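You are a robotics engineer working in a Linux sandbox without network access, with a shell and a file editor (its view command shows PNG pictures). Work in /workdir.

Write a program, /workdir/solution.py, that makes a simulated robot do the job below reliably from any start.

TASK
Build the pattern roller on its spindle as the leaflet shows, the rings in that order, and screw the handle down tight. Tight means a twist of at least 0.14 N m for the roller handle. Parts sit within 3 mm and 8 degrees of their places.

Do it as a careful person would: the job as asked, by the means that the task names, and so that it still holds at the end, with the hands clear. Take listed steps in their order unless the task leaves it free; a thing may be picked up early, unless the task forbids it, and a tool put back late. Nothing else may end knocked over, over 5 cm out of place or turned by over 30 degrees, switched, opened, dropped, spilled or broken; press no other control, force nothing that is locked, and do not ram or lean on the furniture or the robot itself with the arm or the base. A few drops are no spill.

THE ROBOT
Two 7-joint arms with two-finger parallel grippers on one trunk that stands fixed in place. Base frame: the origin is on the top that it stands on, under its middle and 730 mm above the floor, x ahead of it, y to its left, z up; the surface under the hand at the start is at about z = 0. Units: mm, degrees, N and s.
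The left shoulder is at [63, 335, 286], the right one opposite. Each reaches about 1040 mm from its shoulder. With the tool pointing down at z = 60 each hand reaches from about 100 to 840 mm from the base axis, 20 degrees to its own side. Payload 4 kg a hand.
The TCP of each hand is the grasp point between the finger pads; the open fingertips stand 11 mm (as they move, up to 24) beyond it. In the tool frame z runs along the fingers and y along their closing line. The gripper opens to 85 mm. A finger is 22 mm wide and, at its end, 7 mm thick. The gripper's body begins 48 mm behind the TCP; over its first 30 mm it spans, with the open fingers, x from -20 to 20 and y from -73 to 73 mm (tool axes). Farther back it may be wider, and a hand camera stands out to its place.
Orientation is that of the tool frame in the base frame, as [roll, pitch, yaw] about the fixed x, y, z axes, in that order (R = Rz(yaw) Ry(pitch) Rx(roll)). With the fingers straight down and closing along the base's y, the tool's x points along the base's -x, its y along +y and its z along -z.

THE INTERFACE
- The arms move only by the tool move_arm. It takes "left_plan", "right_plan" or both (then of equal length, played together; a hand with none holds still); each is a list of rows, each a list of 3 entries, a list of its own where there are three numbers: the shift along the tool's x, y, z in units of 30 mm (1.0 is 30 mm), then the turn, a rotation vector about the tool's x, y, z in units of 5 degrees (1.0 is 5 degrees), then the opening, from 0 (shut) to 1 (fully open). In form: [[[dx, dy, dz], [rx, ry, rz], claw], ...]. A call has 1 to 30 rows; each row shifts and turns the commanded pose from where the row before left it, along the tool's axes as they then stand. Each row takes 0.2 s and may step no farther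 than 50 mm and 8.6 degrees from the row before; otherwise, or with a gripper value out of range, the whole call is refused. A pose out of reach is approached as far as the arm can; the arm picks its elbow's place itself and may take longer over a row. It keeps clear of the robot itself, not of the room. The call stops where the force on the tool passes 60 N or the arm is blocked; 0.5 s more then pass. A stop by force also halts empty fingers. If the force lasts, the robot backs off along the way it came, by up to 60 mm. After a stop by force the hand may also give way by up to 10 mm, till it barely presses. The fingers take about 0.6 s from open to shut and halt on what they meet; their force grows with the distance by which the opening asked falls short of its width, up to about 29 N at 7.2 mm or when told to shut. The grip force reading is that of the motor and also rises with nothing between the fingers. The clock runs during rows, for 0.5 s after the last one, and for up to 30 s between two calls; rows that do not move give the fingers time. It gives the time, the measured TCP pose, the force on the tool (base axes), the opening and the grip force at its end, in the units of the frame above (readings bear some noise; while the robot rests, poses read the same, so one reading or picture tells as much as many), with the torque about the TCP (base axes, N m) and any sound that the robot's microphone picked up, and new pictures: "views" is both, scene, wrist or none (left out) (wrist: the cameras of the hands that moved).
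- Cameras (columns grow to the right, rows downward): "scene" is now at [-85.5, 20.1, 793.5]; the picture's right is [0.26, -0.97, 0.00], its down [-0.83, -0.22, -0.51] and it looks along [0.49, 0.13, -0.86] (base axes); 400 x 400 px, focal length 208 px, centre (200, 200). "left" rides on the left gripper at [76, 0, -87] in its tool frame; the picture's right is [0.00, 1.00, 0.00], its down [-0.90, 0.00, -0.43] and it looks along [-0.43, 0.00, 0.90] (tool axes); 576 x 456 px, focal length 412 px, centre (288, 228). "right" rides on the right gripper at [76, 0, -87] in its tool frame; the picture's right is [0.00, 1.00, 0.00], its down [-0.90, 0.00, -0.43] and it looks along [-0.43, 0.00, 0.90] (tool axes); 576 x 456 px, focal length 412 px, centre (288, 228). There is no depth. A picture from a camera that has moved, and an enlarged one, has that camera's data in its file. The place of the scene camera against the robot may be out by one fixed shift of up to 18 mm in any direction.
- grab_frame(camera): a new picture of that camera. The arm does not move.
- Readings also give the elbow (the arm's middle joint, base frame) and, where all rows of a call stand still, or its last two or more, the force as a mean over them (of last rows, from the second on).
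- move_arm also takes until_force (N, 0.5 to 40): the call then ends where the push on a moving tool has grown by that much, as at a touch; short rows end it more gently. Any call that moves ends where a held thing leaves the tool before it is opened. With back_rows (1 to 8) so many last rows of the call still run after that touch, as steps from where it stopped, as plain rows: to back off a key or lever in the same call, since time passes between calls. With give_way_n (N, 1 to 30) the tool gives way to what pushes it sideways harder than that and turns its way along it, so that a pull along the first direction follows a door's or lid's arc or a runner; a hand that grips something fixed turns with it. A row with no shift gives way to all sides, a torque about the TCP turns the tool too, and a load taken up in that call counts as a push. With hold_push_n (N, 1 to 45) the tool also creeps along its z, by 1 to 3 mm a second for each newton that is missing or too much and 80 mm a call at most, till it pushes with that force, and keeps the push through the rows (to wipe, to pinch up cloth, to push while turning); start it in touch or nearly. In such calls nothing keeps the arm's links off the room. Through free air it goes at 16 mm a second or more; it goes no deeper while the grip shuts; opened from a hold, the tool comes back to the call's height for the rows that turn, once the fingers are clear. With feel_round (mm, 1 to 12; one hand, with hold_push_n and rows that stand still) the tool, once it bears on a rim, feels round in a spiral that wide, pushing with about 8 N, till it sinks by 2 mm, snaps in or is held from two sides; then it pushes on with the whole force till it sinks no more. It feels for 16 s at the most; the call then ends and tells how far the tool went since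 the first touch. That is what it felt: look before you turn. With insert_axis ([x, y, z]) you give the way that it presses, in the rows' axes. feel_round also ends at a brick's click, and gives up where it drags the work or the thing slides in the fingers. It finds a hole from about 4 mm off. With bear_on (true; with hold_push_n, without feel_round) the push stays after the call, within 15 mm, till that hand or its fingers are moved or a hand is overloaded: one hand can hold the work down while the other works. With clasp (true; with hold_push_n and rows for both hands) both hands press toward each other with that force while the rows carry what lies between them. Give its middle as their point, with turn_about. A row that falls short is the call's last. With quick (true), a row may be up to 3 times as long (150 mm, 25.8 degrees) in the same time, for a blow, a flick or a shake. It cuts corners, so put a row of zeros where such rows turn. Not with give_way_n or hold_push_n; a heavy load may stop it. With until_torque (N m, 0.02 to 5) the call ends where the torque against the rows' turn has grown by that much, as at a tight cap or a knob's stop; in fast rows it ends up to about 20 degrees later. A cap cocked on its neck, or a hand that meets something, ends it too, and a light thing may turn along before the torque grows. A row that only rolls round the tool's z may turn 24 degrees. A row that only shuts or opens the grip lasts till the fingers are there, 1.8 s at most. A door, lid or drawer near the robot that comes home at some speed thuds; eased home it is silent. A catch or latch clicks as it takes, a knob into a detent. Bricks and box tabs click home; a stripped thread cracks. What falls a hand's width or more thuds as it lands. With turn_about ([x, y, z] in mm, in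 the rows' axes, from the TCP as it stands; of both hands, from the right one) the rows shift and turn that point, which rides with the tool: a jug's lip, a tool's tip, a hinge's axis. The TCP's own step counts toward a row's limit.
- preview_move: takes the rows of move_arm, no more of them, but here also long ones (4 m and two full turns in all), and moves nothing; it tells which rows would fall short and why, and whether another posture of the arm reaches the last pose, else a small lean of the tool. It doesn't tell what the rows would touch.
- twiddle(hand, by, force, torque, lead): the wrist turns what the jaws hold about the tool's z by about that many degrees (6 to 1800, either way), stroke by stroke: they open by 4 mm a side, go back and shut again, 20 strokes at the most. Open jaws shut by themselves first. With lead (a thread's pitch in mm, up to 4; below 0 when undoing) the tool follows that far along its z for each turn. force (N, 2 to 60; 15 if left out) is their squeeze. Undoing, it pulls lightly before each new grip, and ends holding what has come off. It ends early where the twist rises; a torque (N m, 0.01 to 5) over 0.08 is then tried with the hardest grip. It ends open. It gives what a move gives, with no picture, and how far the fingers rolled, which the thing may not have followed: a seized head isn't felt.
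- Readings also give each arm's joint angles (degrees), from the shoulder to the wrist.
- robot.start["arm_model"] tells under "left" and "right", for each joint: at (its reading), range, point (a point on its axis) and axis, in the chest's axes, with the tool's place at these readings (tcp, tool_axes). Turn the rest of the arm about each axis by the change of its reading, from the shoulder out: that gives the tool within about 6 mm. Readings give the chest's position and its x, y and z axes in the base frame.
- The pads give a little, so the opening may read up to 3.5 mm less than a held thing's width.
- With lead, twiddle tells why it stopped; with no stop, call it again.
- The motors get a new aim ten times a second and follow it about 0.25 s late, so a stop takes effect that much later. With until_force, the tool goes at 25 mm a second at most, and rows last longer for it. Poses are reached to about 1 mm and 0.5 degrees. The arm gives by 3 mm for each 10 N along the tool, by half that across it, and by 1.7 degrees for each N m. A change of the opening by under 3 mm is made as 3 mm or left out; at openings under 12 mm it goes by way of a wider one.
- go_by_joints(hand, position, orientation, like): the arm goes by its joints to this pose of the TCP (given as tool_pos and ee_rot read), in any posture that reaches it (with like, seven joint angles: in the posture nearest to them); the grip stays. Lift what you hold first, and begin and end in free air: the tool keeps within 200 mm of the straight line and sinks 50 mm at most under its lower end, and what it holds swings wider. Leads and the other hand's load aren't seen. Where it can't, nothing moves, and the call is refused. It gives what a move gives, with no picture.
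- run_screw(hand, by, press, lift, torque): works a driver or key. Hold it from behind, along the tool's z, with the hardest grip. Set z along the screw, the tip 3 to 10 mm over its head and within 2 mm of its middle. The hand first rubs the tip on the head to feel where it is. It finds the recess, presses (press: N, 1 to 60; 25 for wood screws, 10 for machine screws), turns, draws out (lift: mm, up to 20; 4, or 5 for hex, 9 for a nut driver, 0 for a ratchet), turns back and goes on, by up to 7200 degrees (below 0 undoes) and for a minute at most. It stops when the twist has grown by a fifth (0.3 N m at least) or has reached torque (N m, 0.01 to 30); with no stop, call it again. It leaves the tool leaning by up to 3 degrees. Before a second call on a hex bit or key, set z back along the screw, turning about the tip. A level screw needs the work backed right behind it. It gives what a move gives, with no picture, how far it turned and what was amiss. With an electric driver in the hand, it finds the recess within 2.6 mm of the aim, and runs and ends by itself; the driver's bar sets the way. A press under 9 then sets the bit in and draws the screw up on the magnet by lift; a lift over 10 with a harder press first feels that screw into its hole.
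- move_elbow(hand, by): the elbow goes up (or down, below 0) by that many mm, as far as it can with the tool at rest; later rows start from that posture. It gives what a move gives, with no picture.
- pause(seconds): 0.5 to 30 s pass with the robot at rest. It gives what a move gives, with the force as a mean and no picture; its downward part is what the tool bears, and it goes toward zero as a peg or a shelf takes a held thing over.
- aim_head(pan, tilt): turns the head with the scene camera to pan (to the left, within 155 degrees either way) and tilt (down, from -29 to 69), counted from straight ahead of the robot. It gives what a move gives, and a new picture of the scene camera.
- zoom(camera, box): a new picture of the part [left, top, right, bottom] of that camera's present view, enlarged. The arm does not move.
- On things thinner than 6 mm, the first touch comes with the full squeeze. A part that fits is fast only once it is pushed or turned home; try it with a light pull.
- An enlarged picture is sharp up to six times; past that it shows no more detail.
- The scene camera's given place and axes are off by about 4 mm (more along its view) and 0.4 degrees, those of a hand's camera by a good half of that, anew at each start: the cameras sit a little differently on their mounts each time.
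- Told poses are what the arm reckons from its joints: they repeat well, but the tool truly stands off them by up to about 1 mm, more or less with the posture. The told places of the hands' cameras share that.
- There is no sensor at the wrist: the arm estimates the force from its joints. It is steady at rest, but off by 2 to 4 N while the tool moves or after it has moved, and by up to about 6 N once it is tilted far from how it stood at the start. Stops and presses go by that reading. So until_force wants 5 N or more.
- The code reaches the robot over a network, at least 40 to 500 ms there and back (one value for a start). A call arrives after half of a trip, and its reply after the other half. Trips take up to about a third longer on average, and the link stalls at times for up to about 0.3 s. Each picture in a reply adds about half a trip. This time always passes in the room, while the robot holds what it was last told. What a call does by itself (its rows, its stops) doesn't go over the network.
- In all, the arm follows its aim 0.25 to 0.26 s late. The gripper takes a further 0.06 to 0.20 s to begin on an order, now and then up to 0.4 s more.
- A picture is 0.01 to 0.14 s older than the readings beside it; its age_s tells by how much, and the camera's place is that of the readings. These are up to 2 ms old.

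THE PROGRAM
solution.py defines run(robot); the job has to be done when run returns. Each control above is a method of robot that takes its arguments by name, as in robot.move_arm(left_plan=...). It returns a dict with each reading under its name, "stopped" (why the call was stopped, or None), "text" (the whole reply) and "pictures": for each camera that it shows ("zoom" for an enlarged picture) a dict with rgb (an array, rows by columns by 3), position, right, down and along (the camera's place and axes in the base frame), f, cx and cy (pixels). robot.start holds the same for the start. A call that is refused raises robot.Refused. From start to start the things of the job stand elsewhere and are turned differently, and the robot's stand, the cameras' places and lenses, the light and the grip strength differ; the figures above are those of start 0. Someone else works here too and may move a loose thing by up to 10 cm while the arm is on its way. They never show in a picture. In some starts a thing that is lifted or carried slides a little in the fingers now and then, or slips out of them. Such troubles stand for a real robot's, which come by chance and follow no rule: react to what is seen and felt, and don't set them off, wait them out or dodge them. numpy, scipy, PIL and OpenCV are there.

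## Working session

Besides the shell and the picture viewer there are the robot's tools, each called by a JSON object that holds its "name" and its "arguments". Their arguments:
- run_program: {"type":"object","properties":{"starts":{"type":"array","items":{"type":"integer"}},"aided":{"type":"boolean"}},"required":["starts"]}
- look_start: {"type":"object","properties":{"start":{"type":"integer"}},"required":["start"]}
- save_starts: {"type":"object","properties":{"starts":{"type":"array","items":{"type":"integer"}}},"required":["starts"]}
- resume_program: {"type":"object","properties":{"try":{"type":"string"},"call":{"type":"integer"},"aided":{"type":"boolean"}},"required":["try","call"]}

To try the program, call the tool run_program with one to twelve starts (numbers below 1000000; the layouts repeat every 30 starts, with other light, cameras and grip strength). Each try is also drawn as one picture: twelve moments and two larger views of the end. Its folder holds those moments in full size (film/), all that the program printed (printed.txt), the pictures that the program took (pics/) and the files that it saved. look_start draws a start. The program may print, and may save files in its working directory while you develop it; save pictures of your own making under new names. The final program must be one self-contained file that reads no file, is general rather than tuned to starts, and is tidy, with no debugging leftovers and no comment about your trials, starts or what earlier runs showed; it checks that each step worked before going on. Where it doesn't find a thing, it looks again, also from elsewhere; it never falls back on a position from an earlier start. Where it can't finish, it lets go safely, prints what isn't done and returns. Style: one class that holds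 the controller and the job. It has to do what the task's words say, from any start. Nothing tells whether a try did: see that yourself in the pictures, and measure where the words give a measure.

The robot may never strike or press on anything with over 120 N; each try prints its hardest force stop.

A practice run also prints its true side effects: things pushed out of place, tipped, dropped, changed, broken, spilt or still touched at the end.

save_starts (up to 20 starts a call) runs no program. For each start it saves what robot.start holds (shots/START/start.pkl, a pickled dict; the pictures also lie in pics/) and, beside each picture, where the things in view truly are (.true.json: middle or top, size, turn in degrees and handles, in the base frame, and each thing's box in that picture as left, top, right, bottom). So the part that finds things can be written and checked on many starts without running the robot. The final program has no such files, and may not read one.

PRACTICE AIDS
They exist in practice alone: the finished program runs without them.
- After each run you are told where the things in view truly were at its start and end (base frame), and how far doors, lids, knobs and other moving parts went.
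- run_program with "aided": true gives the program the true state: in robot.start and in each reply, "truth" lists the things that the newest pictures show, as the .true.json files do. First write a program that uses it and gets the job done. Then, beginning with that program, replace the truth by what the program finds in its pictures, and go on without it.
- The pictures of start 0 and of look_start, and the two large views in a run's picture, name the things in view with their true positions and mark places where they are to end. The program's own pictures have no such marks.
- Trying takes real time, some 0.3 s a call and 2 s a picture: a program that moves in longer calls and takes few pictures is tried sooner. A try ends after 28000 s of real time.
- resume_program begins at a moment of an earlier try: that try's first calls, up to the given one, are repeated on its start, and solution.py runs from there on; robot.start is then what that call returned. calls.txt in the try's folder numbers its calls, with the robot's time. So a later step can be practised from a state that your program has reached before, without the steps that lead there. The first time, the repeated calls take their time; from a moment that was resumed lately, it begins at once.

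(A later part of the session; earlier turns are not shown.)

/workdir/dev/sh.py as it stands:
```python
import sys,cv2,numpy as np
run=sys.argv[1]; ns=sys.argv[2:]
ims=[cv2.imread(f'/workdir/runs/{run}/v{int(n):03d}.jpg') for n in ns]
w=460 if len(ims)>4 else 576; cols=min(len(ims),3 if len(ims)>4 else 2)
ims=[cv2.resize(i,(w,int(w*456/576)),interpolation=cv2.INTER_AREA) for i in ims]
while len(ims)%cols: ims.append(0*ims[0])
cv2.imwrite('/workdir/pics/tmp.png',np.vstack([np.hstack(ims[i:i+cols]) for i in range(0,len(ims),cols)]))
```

{"name": "run_program", "arguments": {"starts": [67,70,81,62,73,71,74,84,80,83,72,82], "aided": true}}

```text
start 67: the program ran to its end; ended at 870 s after 545 calls; force stops 0; side effects: none; picture: runs/021_start67/film.png
truly, at the start (base frame, mm): blue guide ring middle [200.0, -145.0, 16.0], turned -128.0 degrees; leaf pattern ring middle [270.0, 109.0, 20.0], turned -94.0 degrees; daisy pattern ring middle [453.0, -68.0, 20.0], turned 152.0 degrees; wave pattern ring middle [215.0, 43.0, 20.0], turned -167.0 degrees; leaf pattern ring middle [325.0, -54.0, 20.0], turned -124.0 degrees; daisy pattern ring middle [454.0, 17.0, 20.0], turned 138.0 degrees; wave pattern ring middle [332.0, -174.0, 20.0], turned 176.0 degrees; blue guide ring middle [413.0, 279.0, 5.0], turned 6.0 degrees; brass collar middle [373.0, 129.0, 17.0], turned 61.0 degrees; roller handle middle [272.0, 23.0, 24.0], turned -51.0 degrees; roller spindle middle [343.0, 25.0, 121.0], turned -90.0 degrees; green guide ring middle [433.0, -155.0, 17.0], turned -90.0 degrees; pattern roller ware board middle [343.0, 25.0, 34.0], turned -90.0 degrees; green guide ring middle [433.0, 205.0, 17.0], turned -90.0 degrees; pattern roller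 leaflet middle [614.0, 238.0, 133.0], turned -90.0 degrees
truly, at the end (base frame, mm): blue guide ring middle [343.0, 25.0, 96.0], turned -178.0 degrees; leaf pattern ring middle [343.0, 26.0, 153.0], turned 90.0 degrees; daisy pattern ring middle [343.0, 25.0, 123.0], turned 90.0 degrees; wave pattern ring middle [343.0, 26.0, 138.0], turned -90.0 degrees; leaf pattern ring middle [343.0, 25.0, 108.0], turned -90.0 degrees; daisy pattern ring middle [343.0, 26.0, 168.0], turned 90.0 degrees; wave pattern ring middle [343.0, 26.0, 183.0], turned -90.0 degrees; blue guide ring middle [343.0, 26.0, 196.0], turned -91.0 degrees; brass collar middle [343.0, 26.0, 206.0], turned -31.0 degrees; roller handle middle [343.0, 25.0, 245.0], turned -48.0 degrees
daisy pattern ring: the left arm stopped: stopped in row 2 (left hand): the held thing left the tool; the commanded pose is now the measured one
The roller is built and its handle is tight.

start 70: the program ran to its end; ended at 597 s after 244 calls; force stops 0; side effects: none; picture: runs/021_start70/film.png
truly, at the start (base frame, mm): blue guide ring middle [273.0, -250.0, 15.0], turned 158.0 degrees; leaf pattern ring middle [238.0, 204.0, 16.0], turned 169.0 degrees; daisy pattern ring middle [489.0, -132.0, 17.0], turned -156.0 degrees; wave pattern ring middle [219.0, 83.0, 20.0], turned -7.0 degrees; leaf pattern ring middle [476.0, -21.0, 20.0], turned -32.0 degrees; daisy pattern ring middle [329.0, 60.0, 20.0], turned -166.0 degrees; wave pattern ring middle [274.0, -122.0, 20.0], turned 170.0 degrees; blue guide ring middle [434.0, 242.0, 5.0], turned 26.0 degrees; brass collar middle [339.0, -147.0, 17.0], turned 172.0 degrees; roller handle middle [269.0, -40.0, 24.0], turned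 60.0 degrees; roller spindle middle [343.0, -25.0, 121.0], turned -90.0 degrees; green guide ring middle [433.0, -205.0, 17.0], turned -90.0 degrees; green guide ring middle [433.0, 155.0, 17.0], turned -90.0 degrees; pattern roller ware board middle [343.0, -25.0, 34.0], turned -90.0 degrees; pattern roller leaflet middle [614.0, 259.0, 133.0], turned -89.0 degrees
truly, at the end (base frame, mm): blue guide ring middle [273.0, -250.0, 15.0], turned 158.0 degrees; leaf pattern ring middle [238.0, 204.0, 16.0], turned 169.0 degrees; daisy pattern ring middle [489.0, -132.0, 17.0], turned -156.0 degrees; wave pattern ring middle [219.0, 83.0, 20.0], turned -7.0 degrees; leaf pattern ring middle [476.0, -21.0, 20.0], turned -32.0 degrees; daisy pattern ring middle [329.0, 60.0, 20.0], turned -166.0 degrees; wave pattern ring middle [274.0, -122.0, 20.0], turned 170.0 degrees; blue guide ring middle [434.0, 242.0, 5.0], turned 26.0 degrees; brass collar middle [339.0, -147.0, 17.0], turned 172.0 degrees; roller handle middle [269.0, -40.0, 24.0], turned 60.0 degrees
finding the spindle: the pictures of the spindle do not agree
finding the spindle: the pictures of the spindle do not agree
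finding the spindle: the pictures of the spindle do not agree
finding the spindle: the pictures of the spindle do not agree
finding the spindle: the pictures of the spindle do not agree
finding the spindle: the pictures of the spindle do not agree
finding the spindle: the pictures of the spindle do not agree
Not done: finding the spindle, blue guide ring, leaf pattern ring, daisy pattern ring, wave pattern ring, leaf pattern ring, daisy pattern ring, wave pattern ring, blue guide ring, brass collar, setting the handle on, tightening the handle

start 81: the program ran to its end; ended at 886 s after 479 calls; force stops 0; side effects: none; picture: runs/021_start81/film.png
truly, at the start (base frame, mm): blue guide ring middle [216.0, -88.0, 17.0], turned -126.0 degrees; leaf pattern ring middle [195.0, 39.0, 16.0], turned 40.0 degrees; daisy pattern ring middle [240.0, 128.0, 20.0], turned -120.0 degrees; wave pattern ring middle [193.0, 267.0, 16.0], turned -32.0 degrees; leaf pattern ring middle [438.0, 150.0, 20.0], turned 176.0 degrees; daisy pattern ring middle [431.0, 223.0, 20.0], turned -142.0 degrees; wave pattern ring middle [307.0, -59.0, 20.0], turned 93.0 degrees; blue guide ring middle [343.0, 305.0, 17.0], turned -90.0 degrees; brass collar middle [375.0, 34.0, 17.0], turned 95.0 degrees; roller handle middle [308.0, 67.0, 24.0], turned -19.0 degrees; roller spindle middle [343.0, 125.0, 121.0], turned -90.0 degrees; green guide ring middle [433.0, -55.0, 17.0], turned -90.0 degrees; pattern roller ware board middle [343.0, 125.0, 34.0], turned -90.0 degrees; green guide ring middle [433.0, 305.0, 17.0], turned -90.0 degrees
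truly, at the end (base frame, mm): blue guide ring middle [344.0, 125.0, 196.0], turned -1.0 degrees; leaf pattern ring middle [344.0, 125.0, 108.0], turned 1.0 degrees; daisy pattern ring middle [343.0, 124.0, 123.0], turned 0.0 degrees; wave pattern ring middle [343.0, 124.0, 183.0], turned -1.0 degrees; leaf pattern ring middle [344.0, 125.0, 153.0], turned 179.0 degrees; daisy pattern ring middle [343.0, 125.0, 168.0], turned 180.0 degrees; wave pattern ring middle [343.0, 125.0, 138.0], turned 180.0 degrees; blue guide ring middle [344.0, 125.0, 96.0], turned -179.0 degrees; brass collar middle [344.0, 125.0, 206.0], turned -132.0 degrees; roller handle middle [344.0, 125.0, 245.0], turned -156.0 degrees; black tray middle [238.0, -625.0, 15.0], turned -90.0 degrees; stout former middle [428.0, -553.0, 21.0], turned -90.0 degrees
leaf pattern ring: it is not in the fingers
The roller is built and its handle is tight.

start 62: the program ran to its end; ended at 195 s after 112 calls; force stops 0; side effects: none; picture: runs/021_start62/film.png
truly, at the start (base frame, mm): blue guide ring middle [225.0, -67.0, 17.0], turned 124.0 degrees; leaf pattern ring middle [254.0, 152.0, 20.0], turned -127.0 degrees; daisy pattern ring middle [371.0, 45.0, 20.0], turned 33.0 degrees; wave pattern ring middle [269.0, 286.0, 20.0], turned 63.0 degrees; leaf pattern ring middle [475.0, 94.0, 20.0], turned -60.0 degrees; daisy pattern ring middle [343.0, 222.0, 20.0], turned -90.0 degrees; wave pattern ring middle [229.0, 30.0, 20.0], turned -113.0 degrees; blue guide ring middle [353.0, 350.0, 15.0], turned -118.0 degrees; brass collar middle [402.0, 162.0, 17.0], turned 98.0 degrees; roller handle middle [452.0, 8.0, 24.0], turned 143.0 degrees; roller spindle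 middle [343.0, 125.0, 121.0], turned -90.0 degrees; green guide ring middle [433.0, -55.0, 17.0], turned -90.0 degrees; pattern roller ware board middle [343.0, 125.0, 34.0], turned -90.0 degrees; green guide ring middle [433.0, 305.0, 17.0], turned -90.0 degrees
truly, at the end (base frame, mm): blue guide ring middle [225.0, -67.0, 17.0], turned 124.0 degrees; leaf pattern ring middle [343.0, 125.0, 109.0], turned -1.0 degrees; daisy pattern ring middle [371.0, 45.0, 20.0], turned 33.0 degrees; wave pattern ring middle [269.0, 286.0, 20.0], turned 63.0 degrees; leaf pattern ring middle [475.0, 94.0, 20.0], turned -60.0 degrees; daisy pattern ring middle [343.0, 222.0, 20.0], turned -90.0 degrees; wave pattern ring middle [229.0, 30.0, 20.0], turned -113.0 degrees; blue guide ring middle [343.0, 125.0, 96.0], turned 90.0 degrees; brass collar middle [402.0, 162.0, 17.0], turned 98.0 degrees; roller handle middle [452.0, 8.0, 24.0], turned 143.0 degrees; black tray middle [238.0, -625.0, 15.0], turned -90.0 degrees; stout former middle [428.0, -553.0, 21.0], turned -90.0 degrees
daisy pattern ring: it found no way there; nothing moved
daisy pattern ring: it found no way there; nothing moved
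daisy pattern ring: it found no way there; nothing moved
daisy pattern ring: it found no way there; nothing moved
daisy pattern ring: it found no way there; nothing moved
daisy pattern ring: it found no way there; nothing moved
daisy pattern ring: it found no way there; nothing moved
Not done: daisy pattern ring, wave pattern ring, leaf pattern ring, daisy pattern ring, wave pattern ring, blue guide ring, brass collar, setting the handle on, tightening the handle

start 73: the program ran to its end; ended at 1014 s after 501 calls; force stops 0; side effects: none; picture: runs/021_start73/film.png
truly, at the start (base frame, mm): blue guide ring middle [340.0, -153.0, 17.0], turned -166.0 degrees; leaf pattern ring middle [257.0, 179.0, 20.0], turned 151.0 degrees; daisy pattern ring middle [210.0, -78.0, 20.0], turned 123.0 degrees; wave pattern ring middle [227.0, 84.0, 20.0], turned -136.0 degrees; leaf pattern ring middle [403.0, -35.0, 20.0], turned -93.0 degrees; daisy pattern ring middle [314.0, 93.0, 20.0], turned -109.0 degrees; wave pattern ring middle [446.0, 124.0, 20.0], turned 158.0 degrees; blue guide ring middle [332.0, 312.0, 5.0], turned 52.0 degrees; brass collar middle [275.0, 7.0, 17.0], turned 163.0 degrees; roller handle middle [470.0, -31.0, 24.0], turned 134.0 degrees; roller spindle middle [343.0, 25.0, 121.0], turned -90.0 degrees; green guide ring middle [433.0, -155.0, 17.0], turned -90.0 degrees; pattern roller ware board middle [343.0, 25.0, 34.0], turned -90.0 degrees; green guide ring middle [433.0, 205.0, 17.0], turned -90.0 degrees; pattern roller leaflet middle [619.0, 339.0, 133.0], turned -89.0 degrees
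truly, at the end (base frame, mm): blue guide ring middle [341.0, 24.0, 96.0], turned -2.0 degrees; leaf pattern ring middle [341.0, 24.0, 153.0], turned 88.0 degrees; daisy pattern ring middle [341.0, 25.0, 168.0], turned -2.0 degrees; wave pattern ring middle [341.0, 25.0, 138.0], turned 89.0 degrees; leaf pattern ring middle [341.0, 24.0, 108.0], turned -2.0 degrees; daisy pattern ring middle [341.0, 25.0, 123.0], turned 179.0 degrees; wave pattern ring middle [341.0, 24.0, 183.0], turned 88.0 degrees; blue guide ring middle [341.0, 24.0, 196.0], turned -93.0 degrees; brass collar middle [341.0, 24.0, 206.0], turned -156.0 degrees; roller handle middle [341.0, 24.0, 245.0], turned -74.0 degrees
leaf pattern ring: it is not in the fingers
The roller is built and its handle is tight.

start 71: the program ran to its end; ended at 725 s after 444 calls; force stops 0; side effects: none; picture: runs/021_start71/film.png
truly, at the start (base frame, mm): blue guide ring middle [222.0, -99.0, 17.0], turned 159.0 degrees; leaf pattern ring middle [267.0, 219.0, 20.0], turned 73.0 degrees; daisy pattern ring middle [257.0, 19.0, 20.0], turned -109.0 degrees; wave pattern ring middle [228.0, 135.0, 20.0], turned -18.0 degrees; leaf pattern ring middle [491.0, 131.0, 16.0], turned -81.0 degrees; daisy pattern ring middle [390.0, 111.0, 20.0], turned 134.0 degrees; wave pattern ring middle [332.0, -47.0, 20.0], turned 128.0 degrees; blue guide ring middle [356.0, 207.0, 17.0], turned -18.0 degrees; brass collar middle [431.0, 30.0, 17.0], turned 122.0 degrees; roller handle middle [424.0, -34.0, 24.0], turned 15.0 degrees; roller spindle middle [343.0, 25.0, 121.0], turned -90.0 degrees; green guide ring middle [433.0, -155.0, 17.0], turned -90.0 degrees; green guide ring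 middle [433.0, 205.0, 17.0], turned -90.0 degrees; pattern roller ware board middle [343.0, 25.0, 34.0], turned -90.0 degrees; pattern roller leaflet middle [628.0, 295.0, 133.0], turned -90.0 degrees
truly, at the end (base frame, mm): blue guide ring middle [344.0, 26.0, 96.0], turned 0.0 degrees; leaf pattern ring middle [344.0, 26.0, 153.0], turned -1.0 degrees; daisy pattern ring middle [344.0, 26.0, 168.0], turned -1.0 degrees; wave pattern ring middle [344.0, 26.0, 183.0], turned -91.0 degrees; leaf pattern ring middle [344.0, 26.0, 108.0], turned -91.0 degrees; daisy pattern ring middle [344.0, 26.0, 123.0], turned 1.0 degrees; wave pattern ring middle [344.0, 26.0, 138.0], turned -179.0 degrees; blue guide ring middle [344.0, 26.0, 196.0], turned -92.0 degrees; brass collar middle [344.0, 26.0, 206.0], turned 63.0 degrees; roller handle middle [344.0, 26.0, 245.0], turned -63.0 degrees
daisy pattern ring: it is not in the fingers
The roller is built and its handle is tight.

start 74: the program ran to its end; ended at 798 s after 497 calls; force stops 0; side effects: none; picture: runs/021_start74/film.png
truly, at the start (base frame, mm): blue guide ring middle [458.0, 42.0, 17.0], turned 163.0 degrees; leaf pattern ring middle [240.0, 203.0, 20.0], turned -76.0 degrees; daisy pattern ring middle [215.0, -194.0, 20.0], turned -76.0 degrees; wave pattern ring middle [264.0, 58.0, 20.0], turned 147.0 degrees; leaf pattern ring middle [320.0, -147.0, 20.0], turned 81.0 degrees; daisy pattern ring middle [343.0, 122.0, 20.0], turned -90.0 degrees; wave pattern ring middle [449.0, -87.0, 20.0], turned 11.0 degrees; blue guide ring middle [371.0, 317.0, 5.0], turned 166.0 degrees; brass collar middle [492.0, 124.0, 13.0], turned 154.0 degrees; roller handle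 middle [260.0, -125.0, 24.0], turned -173.0 degrees; roller spindle middle [343.0, 25.0, 121.0], turned -90.0 degrees; pattern roller ware board middle [343.0, 25.0, 34.0], turned -90.0 degrees; green guide ring middle [433.0, -155.0, 17.0], turned -90.0 degrees; green guide ring middle [433.0, 205.0, 17.0], turned -90.0 degrees; pattern roller leaflet middle [628.0, 295.0, 133.0], turned -90.0 degrees
truly, at the end (base frame, mm): blue guide ring middle [344.0, 25.0, 96.0], turned 180.0 degrees; leaf pattern ring middle [343.0, 25.0, 153.0], turned 179.0 degrees; daisy pattern ring middle [344.0, 25.0, 168.0], turned -91.0 degrees; wave pattern ring middle [343.0, 25.0, 138.0], turned 89.0 degrees; leaf pattern ring middle [343.0, 25.0, 108.0], turned 180.0 degrees; daisy pattern ring middle [343.0, 25.0, 123.0], turned -92.0 degrees; wave pattern ring middle [344.0, 25.0, 183.0], turned 89.0 degrees; blue guide ring middle [344.0, 25.0, 196.0], turned -2.0 degrees; brass collar middle [344.0, 25.0, 206.0], turned 119.0 degrees; roller handle middle [343.0, 25.0, 245.0], turned -51.0 degrees
blue guide ring: it is not in the fingers
The roller is built and its handle is tight.

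start 84: the program ran to its end; ended at 1029 s after 603 calls; force stops 0; side effects: none; picture: runs/021_start84/film.png
truly, at the start (base frame, mm): blue guide ring middle [235.0, 44.0, 17.0], turned 74.0 degrees; leaf pattern ring middle [205.0, 212.0, 20.0], turned 36.0 degrees; daisy pattern ring middle [426.0, -69.0, 20.0], turned -43.0 degrees; wave pattern ring middle [339.0, -39.0, 20.0], turned -166.0 degrees; leaf pattern ring middle [326.0, 110.0, 20.0], turned 48.0 degrees; daisy pattern ring middle [422.0, 14.0, 20.0], turned 33.0 degrees; wave pattern ring middle [362.0, -202.0, 17.0], turned -139.0 degrees; blue guide ring middle [355.0, 330.0, 5.0], turned 0.0 degrees; brass collar middle [492.0, 50.0, 13.0], turned -175.0 degrees; roller handle middle [267.0, -166.0, 24.0], turned 171.0 degrees; roller spindle middle [343.0, 25.0, 121.0], turned -90.0 degrees; green guide ring middle [433.0, -155.0, 17.0], turned -90.0 degrees; pattern roller ware board middle [343.0, 25.0, 34.0], turned -90.0 degrees; green guide ring middle [433.0, 205.0, 17.0], turned -90.0 degrees
truly, at the end (base frame, mm): blue guide ring middle [344.0, 22.0, 96.0], turned -3.0 degrees; leaf pattern ring middle [345.0, 22.0, 153.0], turned -95.0 degrees; daisy pattern ring middle [345.0, 22.0, 168.0], turned 84.0 degrees; wave pattern ring middle [345.0, 22.0, 138.0], turned -95.0 degrees; leaf pattern ring middle [344.0, 22.0, 108.0], turned -2.0 degrees; daisy pattern ring middle [345.0, 22.0, 123.0], turned 86.0 degrees; wave pattern ring middle [345.0, 22.0, 183.0], turned -7.0 degrees; blue guide ring middle [345.0, 22.0, 196.0], turned -98.0 degrees; brass collar middle [345.0, 22.0, 206.0], turned 114.0 degrees; roller handle middle [345.0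, 22.0, 245.0], turned -79.0 degrees
tightening the handle: it is tight but does not sit on the collar
tightening the handle: it is tight but does not sit on the collar
tightening the handle: it is tight but does not sit on the collar
tightening the handle: it is tight but does not sit on the collar
tightening the handle: it is tight but does not sit on the collar
tightening the handle: it is tight but does not sit on the collar
tightening the handle: it is tight but does not sit on the collar
Not done: tightening the handle

start 80: the program ran to its end; ended at 865 s after 445 calls; force stops 0; side effects: none; picture: runs/021_start80/film.png
truly, at the start (base frame, mm): blue guide ring middle [179.0, -289.0, 17.0], turned 87.0 degrees; leaf pattern ring middle [174.0, -194.0, 20.0], turned 111.0 degrees; daisy pattern ring middle [144.0, -109.0, 16.0], turned 137.0 degrees; wave pattern ring middle [225.0, 17.0, 20.0], turned 37.0 degrees; leaf pattern ring middle [221.0, -78.0, 20.0], turned 60.0 degrees; daisy pattern ring middle [367.0, -65.0, 20.0], turned 48.0 degrees; wave pattern ring middle [320.0, -177.0, 20.0], turned -91.0 degrees; blue guide ring middle [305.0, 74.0, 17.0], turned -79.0 degrees; brass collar middle [439.0, -156.0, 14.0], turned -90.0 degrees; roller handle middle [155.0, -36.0, 24.0], turned 180.0 degrees; roller spindle middle [293.0, -75.0, 121.0], turned -90.0 degrees; pattern roller leaflet middle [559.0, 217.0, 133.0], turned -93.0 degrees; green guide ring middle [383.0, 105.0, 17.0], turned -90.0 degrees; green guide ring middle [383.0, -255.0, 17.0], turned -90.0 degrees; pattern roller ware board middle [293.0, -75.0, 34.0], turned -90.0 degrees
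truly, at the end (base frame, mm): blue guide ring middle [293.0, -75.0, 196.0], turned 85.0 degrees; leaf pattern ring middle [293.0, -75.0, 153.0], turned 178.0 degrees; leaf pattern ring middle [293.0, -75.0, 108.0], turned -92.0 degrees; daisy pattern ring middle [293.0, -75.0, 123.0], turned 87.0 degrees; wave pattern ring middle [293.0, -75.0, 138.0], turned -4.0 degrees; blue guide ring middle [293.0, -75.0, 96.0], turned -93.0 degrees; brass collar middle [293.0, -75.0, 206.0], turned -58.0 degrees; roller handle middle [293.0, -75.0, 245.0], turned 175.0 degrees
The roller is built and its handle is tight.

start 83: the program ran to its end; ended at 776 s after 472 calls; force stops 0; side effects: none; picture: runs/021_start83/film.png
truly, at the start (base frame, mm): blue guide ring middle [210.0, -154.0, 14.0], turned 175.0 degrees; leaf pattern ring middle [168.0, 299.0, 18.0], turned -148.0 degrees; daisy pattern ring middle [383.0, 77.0, 20.0], turned 166.0 degrees; wave pattern ring middle [154.0, -5.0, 20.0], turned -13.0 degrees; leaf pattern ring middle [221.0, 111.0, 20.0], turned 32.0 degrees; daisy pattern ring middle [419.0, -29.0, 20.0], turned 65.0 degrees; wave pattern ring middle [293.0, -105.0, 20.0], turned -90.0 degrees; blue guide ring middle [297.0, 280.0, 17.0], turned 83.0 degrees; brass collar middle [313.0, -29.0, 17.0], turned -40.0 degrees; roller handle middle [147.0, 85.0, 23.0], turned 180.0 degrees; roller spindle middle [293.0, 75.0, 121.0], turned -90.0 degrees; green guide ring middle [383.0, -105.0, 17.0], turned -90.0 degrees; pattern roller leaflet middle [558.0, 269.0, 133.0], turned -87.0 degrees; pattern roller ware board middle [293.0, 75.0, 34.0], turned -90.0 degrees; green guide ring middle [383.0, 255.0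, 17.0], turned -90.0 degrees
truly, at the end (base frame, mm): blue guide ring middle [293.0, 75.0, 196.0], turned 175.0 degrees; leaf pattern ring middle [293.0, 75.0, 153.0], turned 175.0 degrees; daisy pattern ring middle [293.0, 75.0, 123.0], turned 175.0 degrees; wave pattern ring middle [293.0, 75.0, 138.0], turned 85.0 degrees; leaf pattern ring middle [293.0, 75.0, 108.0], turned -94.0 degrees; daisy pattern ring middle [293.0, 75.0, 168.0], turned -5.0 degrees; wave pattern ring middle [293.0, 75.0, 183.0], turned -95.0 degrees; blue guide ring middle [293.0, 75.0, 96.0], turned 85.0 degrees; brass collar middle [293.0, 75.0, 206.0], turned -37.0 degrees; roller handle middle [293.0, 75.0, 245.0], turned 169.0 degrees; stout former middle [378.0, -603.0, 21.0], turned -90.0 degrees
The roller is built and its handle is tight.

start 72: the program ran to its end; ended at 856 s after 497 calls; force stops 0; side effects: none; picture: runs/021_start72/film.png
truly, at the start (base frame, mm): blue guide ring middle [198.0, -232.0, 15.0], turned -5.0 degrees; leaf pattern ring middle [241.0, 184.0, 20.0], turned -1.0 degrees; daisy pattern ring middle [321.0, -252.0, 17.0], turned -45.0 degrees; wave pattern ring middle [424.0, 78.0, 20.0], turned -138.0 degrees; leaf pattern ring middle [424.0, -43.0, 20.0], turned 107.0 degrees; daisy pattern ring middle [250.0, 68.0, 20.0], turned 7.0 degrees; wave pattern ring middle [326.0, -147.0, 20.0], turned 38.0 degrees; blue guide ring middle [347.0, 274.0, 5.0], turned 71.0 degrees; brass collar middle [268.0, -11.0, 17.0], turned 163.0 degrees; roller handle middle [425.0, 18.0, 24.0], turned 113.0 degrees; roller spindle middle [343.0, -25.0, 121.0], turned -90.0 degrees; green guide ring middle [433.0,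 -205.0, 17.0], turned -90.0 degrees; pattern roller ware board middle [343.0, -25.0, 34.0], turned -90.0 degrees; green guide ring middle [433.0, 155.0, 17.0], turned -90.0 degrees; pattern roller leaflet middle [604.0, 242.0, 133.0], turned -91.0 degrees
truly, at the end (base frame, mm): blue guide ring middle [344.0, -25.0, 96.0], turned 0.0 degrees; leaf pattern ring middle [344.0, -25.0, 153.0], turned -91.0 degrees; daisy pattern ring middle [343.0, -25.0, 168.0], turned 89.0 degrees; wave pattern ring middle [344.0, -25.0, 183.0], turned 179.0 degrees; leaf pattern ring middle [344.0, -25.0, 108.0], turned 90.0 degrees; daisy pattern ring middle [344.0, -25.0, 123.0], turned -90.0 degrees; wave pattern ring middle [344.0, -25.0, 138.0], turned 90.0 degrees; blue guide ring middle [344.0, -25.0, 196.0], turned -92.0 degrees; brass collar middle [344.0, -25.0, 206.0], turned -65.0 degrees; roller handle middle [344.0, -25.0, 245.0], turned -167.0 degrees
truly, parts that move: door lever turns from 0 (shut) to 40 (open) degrees: -0 at the start, -0 to -0 on the way, -0 at the end
setting the handle on: it is not in the fingers
The roller is built and its handle is tight.

start 82: the program ran to its end; ended at 774 s after 456 calls; force stops 0; side effects: none; picture: runs/021_start82/film.png
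truly, at the start (base frame, mm): blue guide ring middle [224.0, -150.0, 15.0], turned 116.0 degrees; leaf pattern ring middle [198.0, 305.0, 15.0], turned -97.0 degrees; daisy pattern ring middle [197.0, -63.0, 17.0], turned -49.0 degrees; wave pattern ring middle [248.0, 76.0, 20.0], turned -153.0 degrees; leaf pattern ring middle [472.0, 105.0, 20.0], turned -77.0 degrees; daisy pattern ring middle [329.0, -18.0, 20.0], turned -54.0 degrees; wave pattern ring middle [348.0, -154.0, 16.0], turned -108.0 degrees; blue guide ring middle [390.0, 333.0, 5.0], turned -174.0 degrees; brass collar middle [285.0, 164.0, 17.0], turned 158.0 degrees; roller handle middle [423.0, 9.0, 24.0], turned -56.0 degrees; roller spindle middle [343.0, 75.0, 121.0], turned -90.0 degrees; green guide ring middle [433.0, -105.0, 17.0], turned -90.0 degrees; pattern roller ware board middle [343.0, 75.0, 34.0], turned -90.0 degrees; green guide ring middle [433.0, 255.0, 17.0], turned -90.0 degrees; pattern roller leaflet middle [621.0, 333.0, 133.0], turned -92.0 degrees
truly, at the end (base frame, mm): blue guide ring middle [343.0, 76.0, 96.0], turned -90.0 degrees; leaf pattern ring middle [343.0, 75.0, 153.0], turned -91.0 degrees; daisy pattern ring middle [344.0, 76.0, 168.0], turned -1.0 degrees; wave pattern ring middle [343.0, 75.0, 138.0], turned -1.0 degrees; leaf pattern ring middle [344.0, 76.0, 108.0], turned -90.0 degrees; daisy pattern ring middle [343.0, 76.0, 123.0], turned 0.0 degrees; wave pattern ring middle [344.0, 76.0, 183.0], turned -2.0 degrees; blue guide ring middle [344.0, 76.0, 196.0], turned 88.0 degrees; brass collar middle [344.0, 76.0, 206.0], turned -3.0 degrees; roller handle middle [343.0, 76.0, 245.0], turned -59.0 degrees
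The roller is built and its handle is tight.
```

```bash
cd /workdir; head -12 runs/021_start70/log.txt | cut -c1-200; echo; grep -B8 -m1 '!!' runs/021_start62/log.txt | cut -c1-200; for s in 67 81 73 71 74 72; do echo == $s; grep -B4 -A1 -m1 '!!' runs/021_start$s/log.txt | cut -c1-210; done
```

```text
   0.0 #### step 0 finding the spindle call 0
   6.8   fit find_board [3, 4] 0.23 [344.47 -21.91   0.     0.     0.     1.14] shift [0.47 2.09 0.  ] 
   6.8 survey [344.47 -21.91   0.     0.     0.     1.14] [520. 266.   0.   0.   0.   0.]
  20.6   fit calibrate [5] 0.65 [343.38 -25.35   3.21] lean 0.1 
  39.3   fit calibrate [5, 6, 7, 8] 0.59 [342.67 -23.75   0.     0.1   -0.02  -0.22] shift [-0.71  1.6   0.  ] [-1.28 -1.37  2.93 -0.1  -0.08  0.07]
  57.8   fit calibrate [9] 0.66 [338.47 -24.28  -1.57] lean 0.1 
  75.7   fit calibrate [9, 10, 11, 12] 0.41 [341.07 -22.87  -0.     0.09  -0.33  -0.01] shift [ 2.6  1.4 -0. ] [-1.18 -0.07 -2.7   0.18 -0.02 -0.05]
  75.7 !! calibrate RuntimeError('the pictures of the spindle do not agree')
  77.1 grip 85 tq 0.02 err [0.34 0.01 0.2 ] z 250.2 F [-0.5, -1.7, -0.8] gap 85.1
  78.3 free right
  93.6   fit find_board [13, 14] 0.22 [344.41 -25.9   -0.    -0.     0.     1.18] shift [ 0.41  0.1  -0.  ] 
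  93.6 survey [344.41 -25.9   -0.    -0.     0.     1.18] [520. 260.   0.   0.   0.   0.]

 169.5 lower 28.0 False [342.9 123.9 224.5] err [0.15 0.7  0.44] z 224.5 F [-0.1, -0.8, -0.1] gap 45.6
 172.8 align miss [0.   0.2  0.02] [ 0.02  0.16 -0.16] [-0.3, -1.2, -2.2]
 176.0 lower 44.0 False [342.9 123.6 180. ] err [-0.67  0.74 -0.29] z 180.0 F [0.2, 1.2, -0.7] gap 45.6
 177.3 grip 56.0 tq -0.04 err [-0.77  0.84 -0.59] z 179.7 F [0.3, 1.1, -0.5] gap 56.9
 179.6   fit on_spindle [26] 0.63 [343.31 123.3  109.51] lean 1.1 truth leaf p d=[ 0.31 -1.7   0.51] tilt 0 yaw -1.0
 179.6   colour 0.78
 179.6 add_ring ==== done leaf pattern ring
 179.6 #### step 3 daisy pattern ring call 96
 184.5 !! travel Refused('it found no way there; nothing moved')
== 67
 181.3   fit grasp [30] 0.69 [454.83  17.21  19.59  -0.2    0.39   0.11] shift [ 0.26 -0.16  0.09] 
 184.1 guarded err [ 0.17 -0.11 -0.86] z 34.3 F [1.8, -0.1, 1.3] gap 60.8
 185.9 grip 0 tq 0.07 err [ 0.27 -0.11 -0.56] z 34.6 F [2.0, -0.3, 1.3] gap 45.6
 187.2 note {'stopped': 'stopped in row 2 (left hand): the held thing left the tool; the commanded pose is now the '}
 187.2 !! move RuntimeError('the left arm stopped: stopped in row 2 (left hand): the held thing left the tool; the commanded pose is now the measured one')
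 201.1 grip 60.0 tq -0.15 err [-0.4   0.13 -0.1 ] z 35.0 F [2.0, -0.1, 0.4] gap 60.4
== 81
 127.0 plan_grasp leaf pattern ring left [438.58 150.22  35.06 180.     0.    39.92] 46.0 60.0 part in tool [   0.      0.     15.56  180.      0.   -140.  ] room [4.2  9.47]
 136.1   fit grasp [23] 0.79 [438.59 150.28  19.35   0.48  -0.41 179.92] shift [ 0.01  0.06 -0.15] 
 140.4 guarded err [ 0.81  0.42 -0.21] z 34.7 F [1.2, -0.1, 0.2] gap 59.7
 142.1 grip 0 tq -0.3 err [1.21 0.12 1.09] z 36.0 F [-0.1, 0.1, 2.4] gap 0.0
 142.1 !! holding RuntimeError('it is not in the fingers')
 143.5 grip 12.0 tq -0.22 err [ 2.01 -0.68  1.59] z 36.5 F [1.2, -1.8, 4.4] gap 12.0
== 73
 344.1 plan_grasp leaf pattern ring right [255.64 178.62  35.06 180.     0.   140.  ] 46.0 60.0 part in tool [  0.     0.    15.56 180.     0.   140.  ] room [ 4.2  54.18]
 352.5   fit grasp [44] 0.77 [255.91 178.93  19.37  -0.52  -0.45   0.  ] shift [ 0.27  0.3  -0.13] 
 356.8 guarded err [-0.11  0.47 -0.73] z 34.2 F [-1.2, -1.3, -0.2] gap 60.8
 358.8 grip 0 tq -0.13 err [-0.11  0.57  0.57] z 35.5 F [-1.2, 1.6, 2.3] gap 0.0
 358.8 !! holding RuntimeError('it is not in the fingers')
 360.5 grip 12.0 tq -0.2 err [0.69 0.67 1.07] z 36.0 F [-0.1, 0.8, 2.9] gap 11.5
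== 71
 169.6 plan_grasp daisy pattern ring left [257.21  18.4   35.06 180.     0.   175.09] 46.0 60.0 part in tool [ -0.    -0.    15.56 180.     0.    40.  ] room [4.2  7.94]
 176.1   fit grasp [30] 0.72 [257.08  18.31  19.53  -0.16   0.43 135.09] shift [-0.14 -0.09  0.03] 
 179.0 guarded err [ 0.22 -0.21 -0.6 ] z 34.5 F [0.0, -0.5, 0.9] gap 60.4
 180.8 grip 0 tq -0.05 err [ 0.52 -0.91  0.7 ] z 35.8 F [-0.9, -0.2, 3.3] gap 0.0
 180.8 !! holding RuntimeError('it is not in the fingers')
 182.0 grip 12.0 tq -0.11 err [ 0.82 -0.21  0.8 ] z 35.9 F [-0.7, -1.4, 3.6] gap 11.9
== 74
 394.6 plan_grasp blue guide ring left [370.63 317.29  20.82 180.     0.    40.47] 58.0 72.0 part in tool [  0.     0.    15.82 180.     0.    40.  ] room [ 5.18 29.27]
 400.7   fit grasp [65] 0.80 [370.73 317.57   5.15  -0.32   0.45   0.47] shift [0.1  0.27 0.15] 
 403.8 guarded err [ 0.17 -0.07  0.13] z 21.1 F [0.9, -0.1, 0.3] gap 72.5
 405.4 grip 0 tq -0.25 err [ 0.77 -0.37  2.83] z 23.8 F [-0.1, 0.5, 10.4] gap 0.0
 405.4 !! holding RuntimeError('it is not in the fingers')
 407.2 grip 12.0 tq -0.17 err [ 0.57 -0.37  3.23] z 24.2 F [0.1, 0.5, 2.8] gap 12.0
== 72
 545.7 plan_grasp roller handle left [ 213.28 -195.67   37.33  180.      0.    167.33] 24.0 38.0 part in tool [ -0.    -0.    13.33 180.   -90.     0.  ] room [ 2.68 62.04]
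 553.7   fit grasp [84] 0.68 [ 213.09 -196.26   23.88  -91.44   89.72   75.9 ] shift [-0.19 -0.59 -0.12] 
 556.8 guarded err [-0.29  0.06 -0.61] z 36.6 F [-1.4, 0.6, 2.1] gap 38.0
 558.2 grip 0 tq -0.03 err [-0.29  0.06 -0.71] z 36.5 F [-1.4, 0.6, 2.0] gap 0.0
 558.2 !! holding RuntimeError('it is not in the fingers')
 559.4 grip 12.0 tq -0.08 err [-0.09 -0.04  0.19] z 37.4 F [-0.5, 0.9, 1.5] gap 12.0
```

```bash
cd /workdir && grep -h "fit calibrate \[.*,.*\]" runs/021_*/log.txt | cut -c22-170 | head -30; awk '/step 10 /{c=1} c' runs/021_start84/log.txt | grep -v "grip\|note" | cut -c1-170 | head -60
```

```text
e [5, 6, 7, 8] 0.60 [343.59 123.6    0.    -0.13  -0.04   0.14] shift [ 2.03 -2.17  0.  ] [ 1.78 -2.19 -0.69 -0.09  0.04  0.05]
e [9, 10, 11, 12] 0.48 [343.96 126.38   0.     0.2   -0.23  -0.  ] shift [-3.26 -2.6   0.  ] [1.53 1.77 4.95 0.07 0.16 0.06]
e [5, 6, 7, 8] 0.56 [343.71  24.92   0.     0.01  -0.05  -0.03] shift [-0.56  0.17  0.  ] [ 0.37 -1.04  2.88 -0.06 -0.01 -0.2 ]
e [9, 10, 11, 12] 0.55 [343.69  25.67  -0.     0.02  -0.01  -0.06] shift [ 0.51  0.64 -0.  ] [-1.31 -0.67 -1.49 -0.11  0.1  -0.01]
e [5, 6, 7, 8] 0.59 [342.67 -23.75   0.     0.1   -0.02  -0.22] shift [-0.71  1.6   0.  ] [-1.28 -1.37  2.93 -0.1  -0.08  0.07]
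e [9, 10, 11, 12] 0.41 [341.07 -22.87  -0.     0.09  -0.33  -0.01] shift [ 2.6  1.4 -0. ] [-1.18 -0.07 -2.7   0.18 -0.02 -0.05]
e [15, 16, 17, 18] 0.59 [342.59 -23.7    0.     0.1   -0.02   0.  ] shift [-0.03  0.11  0.  ] [-1.45 -1.37  2.63 -0.13 -0.01 -0.08]
e [19, 20, 21, 22] 0.41 [340.74 -23.33  -0.    -0.05  -0.2   -0.1 ] shift [ 1.95  0.92 -0.  ] [-1.69 -0.42 -2.52  0.06  0.09  0.06]
e [25, 26, 27, 28] 0.60 [342.5  -23.68   0.     0.1   -0.03   0.02] shift [-0.13  0.09  0.  ] [-1.58 -1.21  3.04 -0.1   0.   -0.11]
e [29, 30, 31, 32] 0.42 [340.85 -22.82  -0.     0.07  -0.22   0.11] shift [ 2.14  1.45 -0.  ] [-1.54 -0.4  -2.79  0.08  0.08 -0.16]
e [35, 36, 37, 38] 0.60 [342.61 -23.51   0.     0.09  -0.03  -0.11] shift [ 0.09 -0.13  0.  ] [-1.46 -1.26  2.97 -0.09 -0.05  0.  ]
e [39, 40, 41, 42] 0.41 [340.67 -22.77  -0.     0.09  -0.22   0.08] shift [ 2.14  1.5  -0.  ] [-1.41 -0.29 -2.71  0.09  0.03 -0.12]
e [45, 46, 47, 48] 0.59 [342.56 -23.8    0.     0.1   -0.05  -0.36] shift [ 0.04 -0.24  0.  ] [-1.21 -1.26  2.66 -0.12 -0.14  0.23]
e [49, 50, 51, 52] 0.41 [341.26 -23.74  -0.     0.07  -0.15  -0.08] shift [ 2.52  0.62 -0.  ] [-0.59 -1.09 -3.14  0.02 -0.01  0.01]
e [55, 56, 57, 58] 0.59 [342.57 -23.69   0.     0.09  -0.03  -0.22] shift [-0.06  0.03  0.  ] [-1.3  -1.21  2.81 -0.12 -0.09  0.11]
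e [59, 60, 61, 62] 0.42 [340.87 -23.08  -0.    -0.    -0.21  -0.05] shift [ 2.27  1.09 -0.  ] [-1.65 -0.5  -2.8   0.09  0.07  0.02]
e [65, 66, 67, 68] 0.59 [342.64 -23.74   0.     0.09  -0.02  -0.07] shift [ 0.1  -0.02  0.  ] [-1.35 -1.34  2.96 -0.1  -0.03 -0.03]
e [69, 70, 71, 72] 0.41 [340.87 -23.15  -0.    -0.01  -0.27   0.  ] shift [ 2.21  0.99 -0.  ] [-1.57 -0.16 -2.62  0.13  0.09 -0.01]
e [5, 6, 7, 8] 0.58 [343.5   24.17   0.    -0.03  -0.01   0.06] shift [-2.39  1.1   0.  ] [-2.55 -0.03  3.22 -0.17  0.28 -0.11]
e [9, 10, 11, 12] 0.60 [344.34  25.34  -0.     0.02  -0.05  -0.14] shift [ 0.08  2.43 -0.  ] [-1.54  0.71 -1.71 -0.01 -0.17  0.04]
e [5, 6, 7, 8] 0.54 [344.39 -24.13  -0.     0.06  -0.1    0.08] shift [ 1.04 -0.42 -0.  ] [ 0.03 -0.25  0.23  0.05 -0.05  0.28]
e [9, 10, 11, 12] 0.57 [344.15 -23.02   0.     0.11  -0.19   0.23] shift [2.73 1.2  0.  ] [ 0.02 -2.65 -2.04 -0.12 -0.19 -0.01]
e [5, 6, 7, 8] 0.61 [343.    26.08   0.    -0.01   0.01   0.04] shift [-0.35  0.55  0.  ] [-0.71  0.59  1.    0.04  0.    0.07]
e [9, 10, 11, 12] 0.55 [341.89  24.58  -0.    -0.03   0.05   0.05] shift [-0.91  1.02 -0.  ] [ 0.14  0.4   0.11 -0.1  -0.13 -0.15]
e [5, 6, 7, 8] 0.60 [343.08  25.78   0.     0.     0.08   0.  ] shift [-2.74 -0.07  0.  ] [ 1.51  0.47  5.01 -0.02 -0.19 -0.09]
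e [9, 10, 11, 12] 0.61 [341.71  25.49  -0.    -0.1    0.08   0.36] shift [ 1.99 -0.46 -0.  ] [ 0.55 -0.77 -1.05  0.11  0.1  -0.3 ]
e [5, 6, 7, 8] 0.58 [293.24 -75.26   0.     0.01   0.02   0.11] shift [-2.08 -4.02  0.  ] [ 1.91  0.13  4.31 -0.05  0.28  0.12]
e [9, 10, 11, 12] 0.54 [293.49 -74.61   0.     0.01   0.02  -0.05] shift [-1.81 -1.68  0.  ] [ 1.4   0.86  1.98 -0.07  0.05 -0.02]
e [5, 6, 7, 8] 0.60 [343.86 125.02   0.    -0.1   -0.06  -0.01] shift [-1.79  0.8   0.  ] [-0.16 -0.51  6.86  0.07 -0.27  0.4 ]
e [9, 10, 11, 12] 0.59 [342.1  124.87   0.    -0.12  -0.01   0.24] shift [ 1.14 -0.1   0.  ] [-0.58 -1.61 -0.43 -0.07  0.11 -0.06]
 539.7 #### step 10 setting the handle on call 324
 545.3   fit locate [79, 80] 0.58 [ 264.84 -166.66   23.26] lean 89.5 truth roller d=[-2.16 -0.66 -0.74] tilt 90 yaw 171.0
 545.3   colour 0.97
 545.3 plan_grasp roller handle left [ 264.88 -166.81   37.34 -180.      0.    170.76] 24.0 38.0 part in tool [ -0.     0.    13.33 180.   -90.     0.  ] room [ 2.68 88.3
 556.1   fit grasp [81] 0.62 [ 265.77 -166.55   23.65  -10.65   89.56  160.13] shift [ 0.89  0.26 -0.36] 
 559.7 guarded err [-0.37  0.15 -0.58] z 36.4 F [-1.0, -1.5, -0.6] gap 38.4
 576.7   fit in_hand [82] 0.72 [400.17  -1.11 356.63] lean 47.3 truth roller d=[-0.83 -2.11 -1.37] tilt 46 yaw 90.0
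 576.7 in_hand [ -1.87   0.24  15.98   1.78 -88.   178.01]
 581.6 guarded err [0.14 0.38 0.13] z 383.3 F [-0.2, 1.0, 4.9] gap 44.8
 598.5   fit in_hand [84] 0.76 [374.09   3.97 310.56] lean 3.0 truth roller d=[ 1.09 -2.03 -3.44] tilt 2 yaw -31.0
 598.5 in_hand [  -3.92   -0.84   42.24 -179.91    3.     -0.05]
 598.5   fit track_spindle [85] 0.54 [342.06  23.65   0.  ] lean 0.2 
 598.5 plan_threading [ 336.69   26.71   75.97 -179.94    2.99  158.48] 214
 604.9 align miss [0.01 0.09 0.03] [-0.16  0.19  0.08] [-0.4, 0.6, 1.5]
 606.5 lower 15.0 True [337.   26.9 298.2] err [0. 0. 0.] z 298.2 F [-0.5, 0.3, 1.3] gap 23.9
 607.6 plan_threading [ 336.69   26.71   75.97 -179.94    2.99  158.48] 214
 608.8   fit in_hand [86] 0.77 [373.1   11.89 315.53] lean 0.1 truth roller d=[ 2.1  -1.11 -3.47] tilt 1 yaw -22.0
 608.8 in_hand [  -3.67   -0.44   42.83 -179.93    2.98   -0.05]
 608.8   fit track_spindle [87] 0.54 [342.2   23.76   0.  ] lean 0.2 
 608.8 plan_threading [ 336.91   26.38   76.58 -179.92    2.97  158.49] 214
 617.4 align miss [-0.01  0.32 -0.08] [-0.07 -0.13  0.09] [-0.6, -0.4, 0.6]
 619.0 lower 14.9 False [336.4  26.5 290.4] err [-0.33  0.12 -0.18] z 290.4 F [-1.9, -0.5, 1.8] gap 23.9
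 625.1 twist -76.8 tq 0.14 False yaw -41.5 err [0. 0. 0.] z 289.6 F [0.2, 2.4, 4.1] gap 23.9
 626.7 #### step 11 tightening the handle call 372
 629.2   fit on_spindle [88] 0.76 [342.16  24.43 250.39] lean 0.4 truth roller d=[-0.84 -0.57  0.39] tilt 0 yaw 139.0
 629.2   colour 0.89
 640.8 guarded err [ 0.39 -0.54 -1.08] z 277.3 F [0.0, -0.3, 1.9] gap 46.0
 647.7 align miss [ 0.39 -0.34  0.32] [0.1  0.2  0.24] [-0.4, 0.5, 0.3]
 651.8 twist 55.7 tq 0.24 True yaw 105.0 err [0. 0. 0.] z 278.5 F [-0.3, -0.5, 0.9] gap 23.9
 653.2 roll tq 0.16 yaw 103.3
 654.5 roll tq 0.01 yaw 101.1
 656.0 roll tq -0.06 yaw 99.1
 657.4 roll tq 0.04 yaw 97.1
 658.7 roll tq -0.14 yaw 95.3
 660.1 roll tq -0.04 yaw 93.0
 661.5 roll tq -0.12 yaw 91.2
 662.9 roll tq -0.01 yaw 89.2
 664.3 roll tq -0.08 yaw 87.2
 665.7 roll tq -0.07 yaw 85.2
 665.7 pull_tight False idle -0.11
 675.0 align miss [ 0.39  0.26 -0.18] [-0.2  0.  -0.1] [-1.5, -1.8, 1.6]
 683.8 twist -62.0 tq 0.02 False yaw -4.7 err [0.43 0.02 0.31] z 278.5 F [0.5, -0.4, 0.2] gap 23.9
 694.8 align miss [-0.51  0.26  0.52] [ 0.2 -0.  -0.2] [-0.2, -0.2, 1.0]
 701.5 twist -70.9 tq 0.01 False yaw -4.8 err [0.58 0.62 1.06] z 278.3 F [0.6, 1.6, 0.9] gap 23.9
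 712.8 align miss [ 0.69  0.16 -0.18] [ 0.1  0.2 -0.1] [-0.8, -1.3, 1.1]
 716.8 twist 52.4 tq -0.04 True yaw 140.3 err [0. 0. 0.] z 278.0 F [-1.0, -0.3, 2.1] gap 23.9
 718.2 roll tq -0.06 yaw 138.1
 719.6 roll tq -0.06 yaw 136.3
 721.0 roll tq -0.03 yaw 134.3
 722.4 roll tq -0.09 yaw 132.3
 723.8 roll tq 0.05 yaw 130.3
 725.2 roll tq -0.04 yaw 128.3
 726.5 roll tq -0.03 yaw 126.5
 727.9 roll tq -0.26 yaw 124.3
 729.3 roll tq -0.22 yaw 122.3
 730.6 roll tq -0.14 yaw 120.5
 730.6 pull_tight False idle -0.035
 738.0 align miss [-0.01  0.26 -0.78] [-0.1  0.3 -0.1] [-0.3, -0.9, 1.5]
 744.8 twist -42.5 tq -0.04 False yaw 30.2 err [0.61 0.79 0.62] z 278.0 F [0.0, 0.0, 0.5] gap 23.9
 754.2 align miss [-0.11  0.56  0.92] [ 0.3 -0.1  0.1] [-0.3, -1.6, 0.7]
```

```bash
cd /workdir && awk '$1>790 && $1<880' runs/021_start84/log.txt | grep -v "grip\|note" | cut -c1-150 | head -40; echo; for s in 84 73; do grep -h "track_spindle" runs/021_start$s/log.txt | cut -c1-70 | awk '{printf "%s %s %s %s | ", $1,$5,$6,$7} END{print ""}'; done; grep -h "pull_tight True" -B4 runs/021_*/log.txt | grep -v "^--" | awk '/roll/{printf "%s ", $4} /pull/{print "idle", $5}'; python3 dev/sh.py 021_start70 9 10 11 12
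```

```text
 796.2 twist -129.6 tq -0.05 False yaw -59.7 err [0.73 1.18 2.55] z 278.0 F [-1.5, -0.7, 1.9] gap 23.9
 807.1 align miss [-0.01 -0.04  0.32] [0.5 0.1 0. ] [-1.4, 0.3, 0.9]
 814.8 twist -130.2 tq -0.11 False yaw -59.5 err [0.78 0.96 2.47] z 278.1 F [0.4, -0.7, 2.0] gap 23.9
 826.6 align miss [-0.61 -0.04 -0.68] [ 0.3  0.4 -0.1] [0.2, -0.6, 0.8]
 835.3 twist -131.2 tq -0.04 False yaw -59.5 err [1.12 0.46 2.93] z 277.1 F [-1.3, 0.0, 0.5] gap 23.9
 842.4 align miss [ 0.09 -0.14  0.02] [0.4 0.  0. ] [-0.8, -0.2, 1.4]
 847.7 twist -47.0 tq -0.09 True yaw 41.1 err [0. 0. 0.] z 277.7 F [-0.4, -0.7, 0.7] gap 23.9
 849.1 roll tq -0.04 yaw 39.5
 850.5 roll tq 0.13 yaw 37.6
 851.9 roll tq 0.12 yaw 35.8
 853.3 roll tq 0.22 yaw 33.6
 854.7 roll tq 0.37 yaw 31.8
 856.1 roll tq 0.16 yaw 29.8
 857.4 roll tq 0.32 yaw 27.8
 857.4 pull_tight True idle -0.055
 863.3   fit on_spindle [89] 0.79 [341.72  22.2  242.36] lean 1.3 truth roller d=[-3.28  0.2  -2.64] tilt 0 yaw -59.0
 863.3   colour 0.89
 863.3 !! tighten RuntimeError('it is tight but does not sit on the collar')
 865.9 free right
 867.2   fit on_spindle [90] 0.77 [342.28  21.89 242.87] lean 1.0 truth roller d=[-2.72 -0.11 -2.13] tilt 0 yaw -59.0
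 867.2   colour 0.85
 877.8 guarded err [ 0.1   0.08 -0.67] z 270.2 F [-1.0, -1.1, 2.2] gap 46.0
 879.9 align miss [-0.1   0.08  0.33] [ 0.2   0.1  -0.01] [-1.3, -1.0, 1.3]

106.6 0.54 [342.1 23.57 | 154.8 0.53 [342.2 23.68 | 207.5 0.54 [341.98 23.67 | 264.8 0.56 [341.96 23.91 | 312.4 0.55 [342.15 23.75 | 361.2 0.64 [341.99 24.05 | 412.0 0.61 [341.96 23.86 | 464.7 0.68 [341.55 23.94 | 511.3 0.35 [341.81 22.92 | 511.3 0.44 [334.39 27.11 | 525.5 0.39 [335.18 27.9 | 525.5 0.48 [341.86 23.46 | 598.5 0.54 [342.06 23.65 | 608.8 0.54 [342.2 23.76 | 
124.1 0.54 [341.36 24.76 | 186.3 0.61 [341.53 24.3 | 241.0 0.58 [341.84 24.69 | 306.3 0.63 [341.78 24.45 | 421.7 0.65 [341.73 24.53 | 480.7 0.66 [341.79 24.51 | 549.2 0.68 [342.8 25.87 | 607.9 0.75 [342.97 26.08 | 674.6 0.66 [343.21 25.51 | 770.8 0.64 [341.69 24.62 | 
0.24 0.49 0.47 idle 0.06
-0.01 0.27 0.35 0.4 idle -0.03
-0.07 0.27 0.4 0.44 idle -0.06
0.27 0.3 0.35 0.45 idle -0.04
0.04 0.1 0.32 0.39 idle -0.11499999999999999
0.23 0.51 0.56 0.58 idle 0.2
0.08 0.37 0.3 0.39 idle -0.06
0.04 0.38 0.46 0.44 idle 0.05
0.35 0.39 0.3 0.42 idle 0.0
0.22 0.37 0.16 0.32 idle -0.055
0.49 0.43 0.67 0.64 idle 0.19
0.62 0.45 idle 0.0
0.8 0.68 idle 0.1
0.73 0.85 idle -0.030000000000000002
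0.57 0.77 idle 0.015
0.57 0.61 idle 0.07500000000000001
```

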